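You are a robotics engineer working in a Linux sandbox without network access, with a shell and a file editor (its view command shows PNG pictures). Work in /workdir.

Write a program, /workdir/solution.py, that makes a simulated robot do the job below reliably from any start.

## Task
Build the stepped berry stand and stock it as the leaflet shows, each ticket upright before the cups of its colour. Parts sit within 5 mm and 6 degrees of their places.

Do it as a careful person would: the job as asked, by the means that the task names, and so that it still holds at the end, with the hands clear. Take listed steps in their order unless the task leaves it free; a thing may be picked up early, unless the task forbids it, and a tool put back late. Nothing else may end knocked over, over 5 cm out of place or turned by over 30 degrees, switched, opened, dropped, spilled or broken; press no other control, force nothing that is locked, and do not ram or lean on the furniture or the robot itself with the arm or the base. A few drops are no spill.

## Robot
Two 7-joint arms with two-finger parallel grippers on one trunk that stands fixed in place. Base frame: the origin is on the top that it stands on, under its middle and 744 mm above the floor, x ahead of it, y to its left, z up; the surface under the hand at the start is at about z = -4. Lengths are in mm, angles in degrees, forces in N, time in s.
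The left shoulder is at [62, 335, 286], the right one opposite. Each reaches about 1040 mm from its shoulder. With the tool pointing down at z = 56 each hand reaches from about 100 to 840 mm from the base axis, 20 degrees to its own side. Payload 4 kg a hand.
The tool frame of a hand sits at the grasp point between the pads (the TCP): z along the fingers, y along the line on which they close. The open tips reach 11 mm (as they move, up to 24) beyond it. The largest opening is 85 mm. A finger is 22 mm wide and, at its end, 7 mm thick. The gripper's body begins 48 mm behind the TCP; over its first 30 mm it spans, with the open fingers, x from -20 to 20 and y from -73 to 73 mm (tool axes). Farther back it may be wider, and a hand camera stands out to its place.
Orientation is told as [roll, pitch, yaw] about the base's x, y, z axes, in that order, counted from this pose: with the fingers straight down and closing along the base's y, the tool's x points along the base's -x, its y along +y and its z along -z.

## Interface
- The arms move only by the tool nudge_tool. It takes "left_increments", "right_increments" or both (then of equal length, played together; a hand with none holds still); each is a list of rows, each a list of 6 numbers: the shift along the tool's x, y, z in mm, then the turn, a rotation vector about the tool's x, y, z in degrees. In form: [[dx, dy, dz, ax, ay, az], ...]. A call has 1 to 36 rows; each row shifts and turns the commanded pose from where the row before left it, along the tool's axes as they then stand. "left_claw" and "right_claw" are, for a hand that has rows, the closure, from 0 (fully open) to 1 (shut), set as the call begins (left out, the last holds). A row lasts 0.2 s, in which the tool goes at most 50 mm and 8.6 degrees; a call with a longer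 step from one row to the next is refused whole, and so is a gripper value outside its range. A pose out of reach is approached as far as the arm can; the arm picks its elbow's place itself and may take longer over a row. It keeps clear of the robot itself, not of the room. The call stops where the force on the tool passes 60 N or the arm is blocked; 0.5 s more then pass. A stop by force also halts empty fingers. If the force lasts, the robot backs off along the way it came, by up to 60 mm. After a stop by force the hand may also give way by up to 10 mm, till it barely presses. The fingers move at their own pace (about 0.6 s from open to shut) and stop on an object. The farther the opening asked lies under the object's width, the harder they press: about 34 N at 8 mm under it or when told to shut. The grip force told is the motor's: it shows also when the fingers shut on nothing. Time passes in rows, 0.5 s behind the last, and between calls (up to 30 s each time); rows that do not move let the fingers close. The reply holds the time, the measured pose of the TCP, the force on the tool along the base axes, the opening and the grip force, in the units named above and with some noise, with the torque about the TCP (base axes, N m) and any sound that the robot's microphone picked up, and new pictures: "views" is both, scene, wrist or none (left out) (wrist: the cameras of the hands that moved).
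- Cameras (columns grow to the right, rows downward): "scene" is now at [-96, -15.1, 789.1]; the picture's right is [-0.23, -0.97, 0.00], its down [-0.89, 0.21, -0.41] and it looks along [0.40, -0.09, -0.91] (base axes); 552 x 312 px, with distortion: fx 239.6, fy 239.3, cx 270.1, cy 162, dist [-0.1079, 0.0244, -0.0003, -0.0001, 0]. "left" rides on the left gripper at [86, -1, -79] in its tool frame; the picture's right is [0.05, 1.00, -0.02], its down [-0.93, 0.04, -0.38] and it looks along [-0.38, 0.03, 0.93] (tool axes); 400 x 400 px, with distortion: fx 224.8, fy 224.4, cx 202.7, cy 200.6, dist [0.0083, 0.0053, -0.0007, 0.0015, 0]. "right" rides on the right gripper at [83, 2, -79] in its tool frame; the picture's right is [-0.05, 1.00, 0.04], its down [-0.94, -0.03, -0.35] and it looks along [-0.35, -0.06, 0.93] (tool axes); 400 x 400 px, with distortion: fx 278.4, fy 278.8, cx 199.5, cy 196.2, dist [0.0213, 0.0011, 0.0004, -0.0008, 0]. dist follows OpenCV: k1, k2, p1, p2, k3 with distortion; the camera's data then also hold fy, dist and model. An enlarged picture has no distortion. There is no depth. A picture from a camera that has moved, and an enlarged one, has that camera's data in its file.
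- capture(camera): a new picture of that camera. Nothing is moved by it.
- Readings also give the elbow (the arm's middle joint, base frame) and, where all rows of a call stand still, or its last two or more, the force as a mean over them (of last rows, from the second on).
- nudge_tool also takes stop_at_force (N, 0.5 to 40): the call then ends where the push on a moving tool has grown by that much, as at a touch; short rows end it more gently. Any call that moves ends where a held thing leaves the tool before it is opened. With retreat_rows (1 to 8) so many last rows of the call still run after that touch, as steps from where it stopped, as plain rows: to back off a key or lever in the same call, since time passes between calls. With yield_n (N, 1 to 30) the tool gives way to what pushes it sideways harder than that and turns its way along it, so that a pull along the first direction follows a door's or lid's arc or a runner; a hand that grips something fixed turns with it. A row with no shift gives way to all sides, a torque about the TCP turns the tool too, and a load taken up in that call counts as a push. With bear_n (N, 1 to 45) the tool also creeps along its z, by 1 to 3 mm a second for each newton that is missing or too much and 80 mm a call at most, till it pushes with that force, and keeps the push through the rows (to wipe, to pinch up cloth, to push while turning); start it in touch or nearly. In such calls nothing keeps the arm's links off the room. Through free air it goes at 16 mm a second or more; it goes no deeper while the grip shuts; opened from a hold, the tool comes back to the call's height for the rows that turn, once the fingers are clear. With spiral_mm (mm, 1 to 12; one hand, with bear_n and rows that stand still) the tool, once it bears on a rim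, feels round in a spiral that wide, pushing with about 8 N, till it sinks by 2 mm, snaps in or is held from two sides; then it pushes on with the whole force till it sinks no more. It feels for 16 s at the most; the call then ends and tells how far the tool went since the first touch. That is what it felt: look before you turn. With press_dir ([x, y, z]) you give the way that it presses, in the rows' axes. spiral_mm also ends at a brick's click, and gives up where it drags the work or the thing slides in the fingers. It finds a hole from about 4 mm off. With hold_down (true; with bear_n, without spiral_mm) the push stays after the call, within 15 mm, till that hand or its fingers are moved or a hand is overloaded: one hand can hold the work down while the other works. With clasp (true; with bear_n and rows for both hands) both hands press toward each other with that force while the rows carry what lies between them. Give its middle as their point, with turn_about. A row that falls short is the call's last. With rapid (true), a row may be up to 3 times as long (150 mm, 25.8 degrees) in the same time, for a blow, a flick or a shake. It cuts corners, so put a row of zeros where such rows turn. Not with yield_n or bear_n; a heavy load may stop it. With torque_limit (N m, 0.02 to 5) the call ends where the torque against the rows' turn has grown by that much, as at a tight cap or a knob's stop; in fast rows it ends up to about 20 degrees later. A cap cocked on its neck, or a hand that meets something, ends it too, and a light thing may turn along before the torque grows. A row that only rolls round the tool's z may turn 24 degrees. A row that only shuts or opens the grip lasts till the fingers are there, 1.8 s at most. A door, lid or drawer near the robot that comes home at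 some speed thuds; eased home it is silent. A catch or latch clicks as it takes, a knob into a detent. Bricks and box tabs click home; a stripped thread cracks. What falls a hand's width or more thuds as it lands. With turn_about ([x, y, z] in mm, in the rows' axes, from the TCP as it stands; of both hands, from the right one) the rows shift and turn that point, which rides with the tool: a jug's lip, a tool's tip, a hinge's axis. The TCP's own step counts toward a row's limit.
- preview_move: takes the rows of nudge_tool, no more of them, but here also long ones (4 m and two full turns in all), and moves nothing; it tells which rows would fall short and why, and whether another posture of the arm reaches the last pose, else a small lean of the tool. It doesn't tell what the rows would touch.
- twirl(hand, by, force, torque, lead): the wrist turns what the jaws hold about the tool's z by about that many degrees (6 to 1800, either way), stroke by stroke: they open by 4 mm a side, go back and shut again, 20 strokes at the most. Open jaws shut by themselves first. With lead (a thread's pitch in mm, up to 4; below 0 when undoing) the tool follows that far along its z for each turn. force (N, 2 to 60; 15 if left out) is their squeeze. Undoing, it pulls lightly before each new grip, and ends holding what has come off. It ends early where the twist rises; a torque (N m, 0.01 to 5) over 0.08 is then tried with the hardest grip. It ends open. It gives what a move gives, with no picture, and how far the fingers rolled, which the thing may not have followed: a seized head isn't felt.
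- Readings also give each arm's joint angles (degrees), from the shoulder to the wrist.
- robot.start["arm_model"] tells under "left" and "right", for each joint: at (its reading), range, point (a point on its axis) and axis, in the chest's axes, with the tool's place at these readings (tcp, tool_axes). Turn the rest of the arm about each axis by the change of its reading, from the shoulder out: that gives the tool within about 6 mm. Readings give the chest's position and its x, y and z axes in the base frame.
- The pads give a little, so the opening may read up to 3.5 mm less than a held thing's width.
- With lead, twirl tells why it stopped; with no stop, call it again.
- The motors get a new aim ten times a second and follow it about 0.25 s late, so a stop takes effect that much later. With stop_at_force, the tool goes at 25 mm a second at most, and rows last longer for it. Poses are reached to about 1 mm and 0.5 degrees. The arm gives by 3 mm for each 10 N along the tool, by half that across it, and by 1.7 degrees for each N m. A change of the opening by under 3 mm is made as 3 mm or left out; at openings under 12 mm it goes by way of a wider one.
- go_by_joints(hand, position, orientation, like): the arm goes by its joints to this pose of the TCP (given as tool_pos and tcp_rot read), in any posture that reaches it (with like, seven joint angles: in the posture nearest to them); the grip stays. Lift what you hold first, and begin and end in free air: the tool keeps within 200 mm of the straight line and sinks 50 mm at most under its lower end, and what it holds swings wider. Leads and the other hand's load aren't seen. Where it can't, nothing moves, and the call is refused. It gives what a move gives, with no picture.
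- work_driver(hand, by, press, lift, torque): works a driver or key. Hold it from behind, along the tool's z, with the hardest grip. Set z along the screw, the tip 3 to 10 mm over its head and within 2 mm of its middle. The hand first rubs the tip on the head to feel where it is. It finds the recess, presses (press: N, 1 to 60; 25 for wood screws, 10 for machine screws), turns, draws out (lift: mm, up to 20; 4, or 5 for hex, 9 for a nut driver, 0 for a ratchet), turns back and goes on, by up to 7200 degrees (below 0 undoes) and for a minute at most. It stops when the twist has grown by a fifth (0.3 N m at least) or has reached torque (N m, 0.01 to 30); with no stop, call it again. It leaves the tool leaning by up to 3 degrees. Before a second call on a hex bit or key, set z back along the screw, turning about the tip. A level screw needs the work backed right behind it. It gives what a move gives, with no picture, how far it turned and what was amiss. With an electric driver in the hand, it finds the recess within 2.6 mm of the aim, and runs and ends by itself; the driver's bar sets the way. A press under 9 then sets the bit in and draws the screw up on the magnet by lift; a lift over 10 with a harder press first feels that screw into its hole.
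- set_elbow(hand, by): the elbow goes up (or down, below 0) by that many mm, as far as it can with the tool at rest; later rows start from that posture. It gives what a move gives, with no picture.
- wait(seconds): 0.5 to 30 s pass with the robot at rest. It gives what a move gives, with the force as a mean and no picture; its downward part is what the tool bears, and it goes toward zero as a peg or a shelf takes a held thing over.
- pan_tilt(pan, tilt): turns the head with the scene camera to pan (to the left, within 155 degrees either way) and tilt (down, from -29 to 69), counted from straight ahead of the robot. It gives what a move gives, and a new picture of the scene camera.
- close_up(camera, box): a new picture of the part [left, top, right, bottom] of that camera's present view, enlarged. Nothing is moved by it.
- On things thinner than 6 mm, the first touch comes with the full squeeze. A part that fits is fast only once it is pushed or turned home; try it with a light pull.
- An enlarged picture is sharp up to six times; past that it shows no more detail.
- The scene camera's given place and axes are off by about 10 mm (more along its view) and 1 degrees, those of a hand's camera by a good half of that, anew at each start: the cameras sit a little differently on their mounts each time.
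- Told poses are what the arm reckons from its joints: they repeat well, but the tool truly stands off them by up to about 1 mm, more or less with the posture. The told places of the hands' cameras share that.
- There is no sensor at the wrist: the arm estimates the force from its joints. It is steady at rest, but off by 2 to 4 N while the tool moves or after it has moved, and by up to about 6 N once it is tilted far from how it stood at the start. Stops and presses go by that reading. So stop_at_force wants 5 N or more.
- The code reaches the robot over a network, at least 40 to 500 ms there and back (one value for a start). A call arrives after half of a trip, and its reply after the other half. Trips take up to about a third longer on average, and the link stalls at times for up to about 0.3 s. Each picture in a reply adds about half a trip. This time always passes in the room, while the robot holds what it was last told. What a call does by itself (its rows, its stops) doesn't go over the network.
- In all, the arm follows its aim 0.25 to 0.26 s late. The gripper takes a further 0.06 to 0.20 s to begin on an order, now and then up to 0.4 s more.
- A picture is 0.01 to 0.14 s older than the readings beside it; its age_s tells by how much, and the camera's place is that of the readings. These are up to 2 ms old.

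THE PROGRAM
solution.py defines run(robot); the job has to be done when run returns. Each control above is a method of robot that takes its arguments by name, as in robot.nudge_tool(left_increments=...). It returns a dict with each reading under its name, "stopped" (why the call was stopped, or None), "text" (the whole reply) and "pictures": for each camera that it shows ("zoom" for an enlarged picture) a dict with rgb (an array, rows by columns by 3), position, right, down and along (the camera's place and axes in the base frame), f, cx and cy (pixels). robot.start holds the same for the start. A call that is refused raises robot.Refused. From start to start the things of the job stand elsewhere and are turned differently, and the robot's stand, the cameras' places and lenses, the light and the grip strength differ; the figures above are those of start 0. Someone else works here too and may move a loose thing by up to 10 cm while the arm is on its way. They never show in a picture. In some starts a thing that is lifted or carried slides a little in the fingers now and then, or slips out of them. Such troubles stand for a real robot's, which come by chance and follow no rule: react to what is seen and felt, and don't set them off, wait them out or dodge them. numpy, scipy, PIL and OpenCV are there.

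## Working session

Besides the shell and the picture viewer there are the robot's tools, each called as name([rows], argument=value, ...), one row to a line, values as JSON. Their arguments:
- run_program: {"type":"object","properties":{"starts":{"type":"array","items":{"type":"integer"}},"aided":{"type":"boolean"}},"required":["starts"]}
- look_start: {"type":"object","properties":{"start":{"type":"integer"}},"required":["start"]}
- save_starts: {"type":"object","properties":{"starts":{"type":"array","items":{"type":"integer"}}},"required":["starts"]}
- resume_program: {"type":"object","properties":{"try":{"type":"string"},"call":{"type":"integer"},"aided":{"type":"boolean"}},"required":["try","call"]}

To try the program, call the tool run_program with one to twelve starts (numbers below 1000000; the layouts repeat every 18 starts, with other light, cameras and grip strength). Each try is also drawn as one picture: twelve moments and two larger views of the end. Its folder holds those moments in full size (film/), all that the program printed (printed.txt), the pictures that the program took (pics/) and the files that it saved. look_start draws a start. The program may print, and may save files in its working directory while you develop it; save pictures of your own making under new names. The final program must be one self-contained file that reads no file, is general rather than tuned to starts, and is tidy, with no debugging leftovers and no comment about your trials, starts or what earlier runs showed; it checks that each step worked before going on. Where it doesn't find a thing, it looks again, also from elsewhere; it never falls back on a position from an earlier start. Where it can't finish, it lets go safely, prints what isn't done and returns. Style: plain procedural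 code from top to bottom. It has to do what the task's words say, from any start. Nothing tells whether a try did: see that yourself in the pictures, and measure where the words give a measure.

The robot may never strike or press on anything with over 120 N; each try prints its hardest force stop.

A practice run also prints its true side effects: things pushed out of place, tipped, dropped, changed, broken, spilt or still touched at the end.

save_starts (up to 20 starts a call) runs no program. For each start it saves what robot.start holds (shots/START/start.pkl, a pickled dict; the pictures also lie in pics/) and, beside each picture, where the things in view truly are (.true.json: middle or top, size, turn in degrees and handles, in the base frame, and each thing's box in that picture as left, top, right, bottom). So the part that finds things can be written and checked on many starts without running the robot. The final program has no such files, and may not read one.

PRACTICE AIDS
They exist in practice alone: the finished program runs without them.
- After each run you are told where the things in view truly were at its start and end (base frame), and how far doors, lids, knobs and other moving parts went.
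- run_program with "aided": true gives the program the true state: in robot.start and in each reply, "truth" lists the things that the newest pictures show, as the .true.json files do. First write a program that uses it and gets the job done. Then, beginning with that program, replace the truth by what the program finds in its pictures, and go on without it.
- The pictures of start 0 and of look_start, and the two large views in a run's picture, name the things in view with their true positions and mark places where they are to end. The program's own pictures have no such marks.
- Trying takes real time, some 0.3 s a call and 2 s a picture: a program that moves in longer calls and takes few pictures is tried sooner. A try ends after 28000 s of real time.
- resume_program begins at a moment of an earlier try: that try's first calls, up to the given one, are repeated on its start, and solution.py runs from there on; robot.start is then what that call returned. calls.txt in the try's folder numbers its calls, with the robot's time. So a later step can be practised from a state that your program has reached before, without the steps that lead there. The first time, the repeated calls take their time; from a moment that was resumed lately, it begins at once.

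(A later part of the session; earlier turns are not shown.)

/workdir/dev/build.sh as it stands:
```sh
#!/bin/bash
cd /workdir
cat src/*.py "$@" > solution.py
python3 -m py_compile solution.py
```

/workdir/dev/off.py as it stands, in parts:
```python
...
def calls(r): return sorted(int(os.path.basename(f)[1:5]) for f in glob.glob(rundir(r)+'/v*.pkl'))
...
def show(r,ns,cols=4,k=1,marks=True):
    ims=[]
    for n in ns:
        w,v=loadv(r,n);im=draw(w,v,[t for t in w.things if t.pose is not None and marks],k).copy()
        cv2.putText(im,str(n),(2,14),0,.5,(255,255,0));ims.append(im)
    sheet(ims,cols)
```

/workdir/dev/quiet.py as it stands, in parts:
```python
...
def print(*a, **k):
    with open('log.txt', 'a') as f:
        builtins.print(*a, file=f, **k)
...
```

```bash
cd /workdir; cat runs/010_start2/log.txt
```

```text
calibrated {'left': array([-4.4 ,  4.62,  4.35,  0.14,  0.25,  0.02, -0.15]), 'right': array([-5.17, -0.31,  4.27,  0.33, -0.34, -0.33,  0.02]), 'scene': array([ 1.45,  1.11, 21.12, -0.33,  0.22,  0.33,  0.07])} [0.55 0.57 1.08 0.09 0.09 0.15 0.25 0.6  0.57 1.08 0.09 0.1  0.15 0.25 5.02 3.63 4.08 0.24 0.32 0.2  0.29 0.07 0.09 0.26 0.15 0.  ] [0.95 0.94 1.   0.99 1.   1.   0.85 0.99 0.99 1.   0.9 ] [351.65 -73.   -10.17] -94.3808713351875 292.1701373878195
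leaflet ['red', 'blue', 'green'] [22 22] [np.float64(34.51962002840909), np.float64(40.29820667613637), np.float64(34.08584872159091)]
  tread 0.99  tread 0.99  tread 0.97  side 0.97  side 0.99  red cup 0.89  green cup 0.86  blue cup 0.94  red cup 0.87  green cup 0.85  blue cup 0.89  red cup 0.86  green cup 0.72  red ticket 1.0  green ticket 1.0  blue ticket 1.0  blue cup 0.71looked [ 214.53 -553.18  -10.17] []
== call 52 clock 113.9 cpu 23
side left cost 3.2 lean 0 [ 6.58 31.81  0.01 91.53 -0.04 56.65 97.61]
 hover [-2.03  0.4  -0.04 -0.01  0.    0.14] 0.9368421052631579
 at [ 0.4  -0.85 -0.22 -0.33  0.07 -0.03]
 width 12.0 12.072307760121708 37.3 [0.5, 0.1, 1.4]
 stand [ 0.32 -0.99  0.08  0.01  0.   -0.2 ] 0.9411764705882353
 held [ 0.72 -0.08 -1.24  0.19 -0.34 -0.05] 0.9682539682539683 12.0
 err [-0.36  0.22 23.55 -0.13  0.17 -0.2 ]
 err [ 0.06 -0.15 20.15 -0.13  0.17 -0.2 ]
   [71] nudge_tool stopped: stopped in row 14 (left hand): the force on the tool changed by as much as was asked; the commanded pose now lies on the row's line, as far along as the tool got
 down [ 0.16  0.06 -2.98  0.07 -0.23 -0.1 ] [1.8, 0.5, 1.7] [-0.27, 0.34, 0.08]
 after [-0.73 -0.82 -0.94 -0.02  0.02 -0.28] 0.8777777777777778
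 truth [([351.0, -73.0, 7.0], [-10.0, 24.0], 0, -94.0), ([372.0, 50.0, 54.0], [-6.0, 113.0], 0, -5.0)] [372.2   50.78  -4.07]
== call 76 clock 156.3 cpu 24
side left cost 0.6 lean 0 [ 7.28 38.13  0.01 80.94 -0.03 60.92 96.69]
 hover [-1.82  0.87 -0.05  0.    0.   -0.02] 0.8421052631578947
 at [-0.07 -0.01  0.09  0.18  0.17  0.02]
 width 12.0 12.072307760121708 44.3 [-0.1, -1.1, 2.3]
 stand [-0.85 -0.14 -0.05  0.   -0.   -0.39] 0.9375
 held [ 0.   -0.21 -0.7  -0.06  0.2  -0.1 ] 0.8333333333333334 12.0
 err [ 0.64 -0.61 24.17  0.03 -0.19  0.19]
 err [ 0.09 -0.25 18.97  0.03 -0.19  0.19]
   [94] nudge_tool stopped: stopped in row 13 (left hand): the force on the tool changed by as much as was asked; the commanded pose now lies on the row's line, as far along as the tool got
 down [ 0.29 -0.72  1.15  0.03 -0.39 -0.01] [-0.2, 0.5, 2.4] [0.1, -0.06, 0.11]
 after [-1.06 -0.98 -1.38 -0.1   0.06 -0.23] 0.9540229885057471
 truth [([351.0, -73.0, 7.0], [-10.0, 24.0], 0, -95.0), ([352.0, -199.0, 54.0], [-6.0, 113.0], 0, -5.0)] [ 353.1  -198.46   -4.02]
== call 99 clock 192.4 cpu 25
tread left cost 0.2 lean 0 [  8.91  24.31   0.01 117.37   0.06  38.31  84.69]
 hover [-1.53 -0.12 -0.12  0.   -0.02  0.02] 0.9774011299435028
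 at [-0.02 -0.22 -0.35  0.08 -0.14 -0.02]
 width 54.1 54.37610890273307 38.8 [1.3, 1.6, 3.2]
 stand [-0.57  0.18  0.03  0.   -0.   -0.07] 0.9487179487179487
 held [ 0.05 -0.41 -0.13 -0.02 -0.1   0.03] 0.8876404494382022 54.1
 err [-0.18 -0.06 23.69  0.44  0.13  0.16]
 err [ 0.12 -0.27 20.29 -0.16  0.13  0.06]
   [117] nudge_tool stopped: stopped in row 14 (left hand): the force on the tool changed by as much as was asked; the commanded pose now lies on the row's line, as far along as the tool got
 down [-0.31 -0.7  -2.41 -0.06 -0.17  0.06] [1.7, -1.5, 3.9] [0.2, 0.26, 0.15]
 after [-0.84  0.04 -2.04  0.08 -0.05  0.02] 0.9457831325301205
 truth [([351.0, -73.0, 7.0], [-10.0, 24.0], 0, -95.0), ([296.0, -68.0, 38.0], [32.0, 45.0], 0, -94.0)] [296.32 -68.75  33.98]
== call 122 clock 231.1 cpu 26
tread right cost 0.6 lean 0 [67.88 51.87 -0.01 61.23  0.01 66.86 24.05]
 hover [-0.44 -0.28  0.07 -0.    0.02  0.06] 0.9441340782122905
 at [ 2.23  1.84 -6.06 -0.69  0.57  0.49]
 width 48.3 54.37610890273307 1.7 [0.0, 3.9, 2.2]
 stand [ 1.1  -0.03 -0.07  0.01  0.02 -0.41] 0.6363636363636364
 held [ 0.3   0.29  0.15  0.02 -0.31  0.08] 0.2549019607843137 46.7
 err [ 0.13 -0.07 24.28 -0.11  0.04 -0.24]
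 err [-0.2   0.32 19.78 -0.11  0.04 -0.14]
 down [-0.48  0.17 -6.29  0.29  0.53 -0.14] [-1.5, 1.6, -3.3] [-0.22, -0.06, 0.07]
 after [ 0.42  0.05 -0.41  0.   -0.21 -0.05] 0.12643678160919541
 truth [([351.0, -73.0, 7.0], [-10.0, 24.0], 0, -95.0)] [362.42 -73.8   66.36]
== call 146 clock 271.4 cpu 26
tread right cost 4.2 lean 12 [74.58 38.96 -0.04 90.   -5.19 39.59 19.91]
 hover [-0.68 -0.43  0.17 -0.    0.01  0.04] 0.9503105590062112
 at [ 0.13  0.01 -0.1   0.18 -0.22  0.17]
 width 54.5 54.37610890273307 44.3 [-1.8, 1.1, -1.6]
 stand [ 1.89 -1.11 -0.15 -0.01 -0.01 -0.09] 0.4
 held [ 0.39 -0.89  0.37  0.02  0.05  0.18] 0.9157894736842105 54.5
 err [-0.01  0.33 24.29  0.11  0.03  0.09]
 err [-0.03 -0.87 19.8  -0.47  0.03  0.17]
   [163] nudge_tool stopped: stopped in row 13 (right hand): the force on the tool changed by as much as was asked; the commanded pose now lies on the row's line, as far along as the tool got
 down [-0.27  0.49 -1.95  0.11 -0.07  0.09] [-2.0, 1.7, -0.9] [-0.06, -0.16, 0.07]
 after [ 0.79 -0.45 -2.32  0.04 -0.02 -0.  ] 0.9285714285714286
 truth [([351.0, -73.0, 7.0], [-10.0, 24.0], 0, -95.0), ([428.0, -79.0, 102.0], [96.0, 109.0], 0, -94.0)] [428.52 -78.86  98.74]
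== call 168 clock 306.3 cpu 27
red cup right cost 0.6 lean 12 [-32.43  28.18   0.02 104.29  11.59  55.42  45.4 ]
 hover [ 1.59  1.54  0.16 -0.    0.   -0.23] 0.8596491228070176
 at [-0.16 -0.13  0.23  0.25 -0.09  0.15]
 width 46.5 48.08633511174529 5.8 [-1.4, 0.6, -1.2]
 stand [ 0.28 -0.66  0.02 -0.02  0.01 -0.06] 0.33163265306122447
 held [-0.61 -0.59 -0.86  0.29 -0.13  0.01] 0.7816091954022989 46.5
 err [ 0.08  0.34 23.56  0.32  0.27 -0.01]
 err [ 0.16 -0.2  20.25 -0.22 -0.25  0.04]
 down [ 0.54  0.22 -3.44 -0.17  0.2  -0.01] [0.4, 0.4, 4.0] [-0.35, 0.3, 0.07]
 after [ 2.25  0.18 -0.59 -0.06  0.52  0.01] 0.8043478260869565
 truth [([351.0, -73.0, 7.0], [-10.0, 24.0], 0, -95.0), ([302.0, 6.0, 69.0], [36.0, 102.0], 0, 54.0)] [302.     5.5   38.02]
== call 190 clock 343.6 cpu 28
red cup right cost 0.0 lean 0 [-4.35 35.9  -0.   87.52  0.   56.58  4.24]
 hover [-0.46  0.47  0.15 -0.    0.   -0.  ] 0.6896551724137931
 at [-0.08 -0.34  0.48 -0.3  -0.11 -0.21]
 width 46.0 48.08633511174529 4.9 [-1.3, 1.8, -0.1]
 stand [ 1.39 -0.81 -0.3  -0.02  0.   -0.  ] 0.40512820512820513
 held [ 0.92 -0.23 -0.78  0.17 -0.58  0.  ] 0.7252747252747253 46.0
 err [ 0.16 -0.6  23.48 -0.02  0.07 -0.22]
 err [-0.12  0.43 20.48 -0.02  0.07  0.38]
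 down [-0.74  0.2  -6.32 -0.12  0.07 -0.22] [-1.4, 2.1, -1.7] [-0.42, 0.08, 0.06]
 after [ 1.05  0.21 -0.34 -0.05  0.06 -0.  ] 0.21649484536082475
 truth [([351.0, -73.0, 7.0], [-10.0, 24.0], 0, -95.0), ([352.0, 17.0, 50.0], [6.0, 93.0], 31, 28.0)] [368.09   0.44  70.4 ]
== call 213 clock 380.2 cpu 29
red cup right cost 0.0 lean 0 [23.77 35.04 -0.   89.32  0.   55.63 -3.84]
 hover [-0.28  0.03  0.14 -0.   -0.   -0.01] 0.6324786324786325
 at [ 0.35 -0.06 -0.58 -0.1  -0.01 -0.09]
 width 46.5 48.08633511174529 5.4 [-1.6, 1.4, -1.5]
 stand [ 0.72 -0.82 -0.32 -0.02  0.04 -0.21] 0.5697211155378487
 held [ 0.22 -0.47  0.03  0.13 -0.07  0.01] 0.7790697674418605 46.0
 err [ 0.98 -0.   23.78  0.04  0.06  0.21]
 err [-0.59  0.12 20.28  0.    0.15  0.21]
 down [-0.1  -0.38 -3.52  0.07 -0.03 -0.29] [-2.5, -0.6, 1.7] [-0.13, -0.06, 0.2]
 after [ 1.51 -0.95  0.53 -0.06 -0.04  0.  ] 0.8229166666666666
 truth [([351.0, -73.0, 7.0], [-10.0, 24.0], 0, -95.0), ([434.0, -6.0, 133.0], [100.0, 166.0], 0, 83.0)] [434.19  -4.61 102.78]
== call 235 clock 413.2 cpu 30
blue cup right cost 0.0 lean 0 [-17.88  34.52  -0.    90.29   0.01  55.19  -2.19]
 hover [-0.87  0.8   0.14 -0.   -0.    0.  ] 0.6581196581196581
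 at [ 0.26  0.61  0.21  0.01 -0.11 -0.07]
 width 45.5 48.08633511174529 4.9 [-0.2, 2.1, -2.4]
 stand [ 0.3  -1.77 -0.18  0.    0.   -0.3 ] 0.36909871244635195
 held [-0.3  -1.22 -0.42 -0.02 -0.22 -0.01] 0.891566265060241 45.5
 err [ 0.05 -0.1  23.91  0.28  0.03  0.29]
 err [ 0.12  0.54 19.91  0.11 -0.12 -0.21]
 down [ 0.9  -0.45 -3.99 -0.17 -0.02  0.09] [-0.1, -0.4, 1.3] [-0.21, 0.22, 0.15]
 after [ 2.25 -2.53  0.35  0.05  0.19  0.  ] 0.8125
 truth [([351.0, -73.0, 7.0], [-10.0, 24.0], 0, -95.0), ([297.0, -69.0, 69.0], [36.0, 102.0], 0, -132.0)] [296.31 -68.75  38.04]
== call 258 clock 449.6 cpu 31
blue cup right cost 1.0 lean 12 [-58.77  21.5  -38.1  123.17  14.32  52.62 -18.42]
 hover [1.22 0.21 0.13 0.   0.   0.13] 0.8198198198198198
 at [-0.09  0.17 -0.5  -0.1  -0.11  0.02]
 width 45.3 48.08633511174529 4.6 [-1.5, 1.0, -3.0]
 stand [ 1.01 -0.7  -0.03  0.01  0.01  0.32] 0.24342105263157895
 held [-0.21 -0.97 -0.53 -0.23 -0.56 -0.  ] 0.8701298701298701 45.3
 err [ 0.36 -0.21 23.72  0.17 -0.28 -0.24]
 err [-0.02 -0.01 20.34 -0.15  0.14 -0.23]
 down [-0.25 -0.2  -5.86 -0.15  0.13  0.27] [-0.4, 3.4, -2.4] [-0.64, 0.14, 0.2]
 after [ 0.39 -0.56 -0.54  0.06  0.05  0.  ] 0.32142857142857145
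 truth [([351.0, -73.0, 7.0], [-10.0, 24.0], 0, -95.0)] [362.41 -73.8   70.42]
== call 280 clock 488.4 cpu 32
blue cup right cost 6.5 lean 36 [-47.28  28.57   0.08 125.29  11.48  61.37   8.63]
 hover [ 1.66 -1.2  -0.02  0.01  0.01 -0.14] 0.8018867924528302
 at [ 1.03  0.2  -1.    0.33  0.21  0.02]
 width 46.0 48.08633511174529 6.4 [-1.5, 0.7, -2.5]
 stand [-0.3   0.02 -0.08  0.01 -0.   -0.05] 0.3333333333333333
 held [ 0.2  -0.57  0.02  0.19  0.11 -0.  ] 0.72 46.0
 err [-0.26 -0.87 24.71  0.14  0.01 -0.22]
 err [ 0.04  0.21 19.11  0.14  0.01 -0.12]
 down [-0.75 -0.9  -3.38 -0.34  0.3  -0.11] [-0.5, 1.9, 0.9] [-0.78, 0.13, 0.21]
 after [ 0.21  0.83  1.2   0.06 -0.01 -0.  ] 0.5
 truth [([351.0, -73.0, 7.0], [-10.0, 24.0], 0, -95.0), ([429.0, -80.0, 133.0], [100.0, 166.0], 0, 43.0)] [428.5  -78.86 102.8 ]
== call 303 clock 527.2 cpu 33
green cup right cost 0.5 lean 0 [-33.04  18.86 -43.82 125.96  19.62  41.87  -4.05]
 hover [ 0.73  0.12  0.11 -0.    0.   -0.01] 0.6293103448275862
 at [-0.38 -0.01 -0.05  0.12 -0.11  0.19]
 width 45.5 48.08633511174529 4.4 [-0.3, 1.5, -2.1]
 stand [ 1.2  -1.43  0.03 -0.    0.01 -0.05] 0.30337078651685395
 held [ 0.04 -0.6   0.31  0.12 -0.12 -0.  ] 0.7058823529411765 45.5
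 err [ 0.77 -0.34 23.76 -0.09 -0.15 -0.17]
 err [-0.21  0.17 20.25 -0.04  0.29 -0.17]
 down [ 0.45  0.47 -4.25  0.39 -0.3   0.03] [2.0, 3.0, 2.7] [-0.58, 0.38, 0.15]
 after [ 2.49 -0.56  0.43 -0.11  0.21  0.  ] 0.8125
 truth [([351.0, -73.0, 7.0], [-10.0, 24.0], 0, -95.0), ([291.0, -144.0, 69.0], [36.0, 102.0], 0, 104.0)] [ 290.62 -142.99   38.05]
== call 327 clock 565.3 cpu 34
green cup left cost 0.5 lean 0 [72.51 62.12  0.   33.17  0.   84.68 -2.49]
 hover [ 0.75 -0.76  0.22  0.    0.   -0.  ] 0.87
 at [-0.61 -0.01  0.65  0.   -0.02  0.07]
 width 46.0 48.08633511174529 5.1 [1.5, -0.6, 1.7]
 stand [ 0.2  -1.56 -0.47  0.03 -0.02  0.02] 0.38497652582159625
 held [-0.2  -0.13 -0.17 -0.47 -0.15 -0.  ] 0.7142857142857143 46.0
 err [ 0.11 -0.11 24.19 -0.15 -0.34  0.33]
 err [-0.28  0.01 20.19  0.12  0.08 -0.17]
 down [-0.07  0.42 -6.61  0.22  0.11 -0.17] [0.4, -0.4, 2.1] [0.03, 0.25, 0.21]
 after [-0.08 -0.08 -0.36 -0.11 -0.06  0.  ] 0.35106382978723405
 truth [([351.0, -73.0, 7.0], [-10.0, 24.0], 0, -95.0), ([357.0, -148.0, 46.0], [12.0, 79.0], 0, 175.0)] [ 356.72 -148.05   70.43]
== call 351 clock 607.0 cpu 35
green cup left cost 2.6 lean 24 [ 69.64  34.77  -0.02  98.15 -33.56  39.51 -95.31]
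 hover [ 2.75  0.93  0.12 -0.   -0.    0.27] 0.9142857142857143
 at [-0.54 -0.65 -0.32  0.34 -0.2  -0.33]
 width 46.0 48.08633511174529 4.9 [1.5, -0.6, 3.5]
 stand [ 0.72  0.81 -0.03  0.    0.   -0.02] 0.4358974358974359
 held [-0.94 -0.59 -1.16 -1.34  0.8   0.02] 0.6375 46.0
 err [ 0.39 -0.49 24.05 -0.32 -0.14  0.31]
 err [-0.11  0.45 20.15  0.11  0.22 -0.12]
 down [-0.55  0.28 -3.36  0.11  0.22 -0.12] [0.6, -0.9, 5.7] [0.26, 0.45, 0.19]
 after [ 0.44  0.93 -1.99 -0.02 -0.07  0.  ] 0.9294117647058824
 truth [([351.0, -73.0, 7.0], [-10.0, 24.0], 0, -95.0), ([428.0, -132.0, 35.0], [3.0, 66.0], 83, 37.0)] [ 422.81 -153.1   102.81]
== call 374 clock 650.8 cpu 36
red ticket right cost 5.1 lean 0 [ -4.35  24.49   0.01 110.85  -0.    44.66  -3.54]
 hover [ 1.09  1.39 -0.02 -0.    0.   -0.44] 1.0
 at [ 0.57  0.17 -0.03  0.1  -0.    0.15]
 width 55.9 56.3543442079631 16.6 [-1.6, 0.6, -2.9]
 stand [-0.2  -0.62  0.05 -0.01  0.   -0.05] 0.4935897435897436
 held [ 0.45  0.34 -0.27  0.22 -0.04 -0.02] 0.1864406779661017 52.0
 err [-0.07  0.35 24.02 -0.07 -0.03  0.26]
 err [ 0.11 -0.56 20.32 -0.07 -0.03 -0.24]
   [394] nudge_tool stopped: stopped in row 10 (right hand): the force on the tool changed by as much as was asked; the commanded pose now lies on the row's line, as far along as the tool got
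 down [-0.75  0.03  6.92 -0.07 -0.03 -0.24] [-0.1, 1.8, -3.7] [-0.32, 0.09, 0.07]
 after [-0.04  0.22  0.13 -0.01  0.01 -0.  ] 0.05
 truth [([351.0, -73.0, 7.0], [-10.0, 24.0], 0, -95.0), ([262.0, 14.0, 37.0], [22.0, 52.0], 51, 85.0)] [247.52   9.82  11.77]
== call 399 clock 697.7 cpu 38
blue ticket right cost 4.9 lean 0 [-15.08  24.5    0.01 110.65   0.01  44.86   6.91]
 hover [ 0.76 -2.3  -0.07  0.   -0.   -0.68] 1.0
 at [-0.21 -0.14  0.45  0.11  0.1   0.14]
 width 55.9 56.3543442079631 16.8 [-0.4, 0.6, -1.2]
 stand [-0.4  -0.94  0.22 -0.02 -0.   -0.01] 0.5185185185185185
 held [-0.05  1.01 -0.12  1.41 -0.12  0.07] 0.9 55.9
 err [-0.41  0.28 23.96  0.35 -0.09  0.01]
 err [ 0.47 -0.13 20.46 -0.15 -0.19  0.01]
   [418] nudge_tool stopped: stopped in row 14 (right hand): the force on the tool changed by as much as was asked; the commanded pose now lies on the row's line, as far along as the tool got
 down [ 0.09  0.69  0.16 -0.15 -0.19  0.01] [-0.2, 2.7, -0.6] [-0.55, 0.14, 0.09]
 after [-0.56 -0.84  0.88  0.03 -0.02 -0.03] 1.0
 truth [([351.0, -73.0, 7.0], [-10.0, 24.0], 0, -95.0), ([242.0, -64.0, 33.0], [12.0, 53.0], 0, -94.0)] [241.82 -64.58  11.78]
== call 423 clock 742.4 cpu 40
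green ticket right cost 7.3 lean 12 [-10.3   37.74 -22.41  91.75  10.99  64.79 156.87]
 hover [ 1.44 -4.11  0.04  0.   -0.   -0.54] 1.0
 at [ 0.08  0.16 -0.04  0.08  0.1   0.1 ]
 width 55.9 56.3543442079631 16.7 [1.0, 1.6, -2.6]
 stand [ 1.    1.42  0.38  0.04  0.   -0.3 ] 0.6291390728476821
 held [ 0.07  2.47 -0.77  1.43  0.01  0.02] 0.7777777777777778 55.9
 err [-0.01 -0.22 24.47  0.38 -0.3   0.15]
 err [ 0.03 -0.72 20.14 -0.22  0.19  0.14]
   [442] nudge_tool stopped: stopped in row 13 (right hand): the force on the tool changed by as much as was asked; the commanded pose now lies on the row's line, as far along as the tool got
 down [ 0.06 -0.27  1.34 -0.22  0.29 -0.34] [-0.5, 1.1, -1.2] [-0.3, 0.06, 0.17]
 after [ 1.81  0.94  0.45 -0.12  0.03 -0.38] 1.0
 truth [([351.0, -73.0, 7.0], [-10.0, 24.0], 0, -95.0)] [ 236.12 -138.97   11.8 ]
== call 447 clock 781.8 cpu 42
```

```bash
cd /workdir && dev/build.sh && python3 - <<'E'
import sys;sys.path.insert(0,'/workdir/dev')
from off import *
n=calls('010');print(n)
show('010',[i for i in n if 55<i<76 or 99<i<122 or 374<i<423],5,1,False)
E
sed -n '124,134p;384,395p' runs/010_start2/calls.txt | cut -c1-200
```

```text
[6, 7, 8, 9, 10, 11, 12, 13, 14, 17, 20, 23, 26, 29, 34, 37, 40, 43, 46, 49, 52, 58, 63, 68, 72, 76, 81, 86, 91, 95, 99, 104, 109, 114, 118, 122, 128, 133, 138, 142, 146, 150, 155, 160, 164, 168, 172, 177, 182, 186, 190, 195, 200, 205, 209, 213, 217, 222, 227, 231, 235, 240, 245, 250, 254, 258, 262, 267, 272, 276, 280, 285, 290, 295, 299, 303, 308, 313, 319, 323, 327, 333, 338, 343, 347, 351, 356, 361, 366, 370, 374, 380, 385, 391, 395, 399, 404, 409, 415, 419, 423, 428, 433, 439, 443, 447]
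124 237.3 s wait
125 241.7 s go_by_joints
126 243.0 s wait
127 244.3 s nudge_tool
128 244.6 s close_up
129 246.4 s nudge_tool
130 248.2 s nudge_tool
131 249.9 s nudge_tool
132 252.1 s nudge_tool
133 252.4 s close_up
134 254.3 s go_by_joints
384 671.2 s nudge_tool
385 671.5 s close_up
386 677.8 s go_by_joints
387 681.8 s go_by_joints
388 683.2 s go_by_joints
389 684.5 s wait
390 686.2 s nudge_tool
391 686.4 s close_up
392 687.8 s nudge_tool
393 689.1 s nudge_tool
394 692.0 s nudge_tool
395 692.2 s close_up
```

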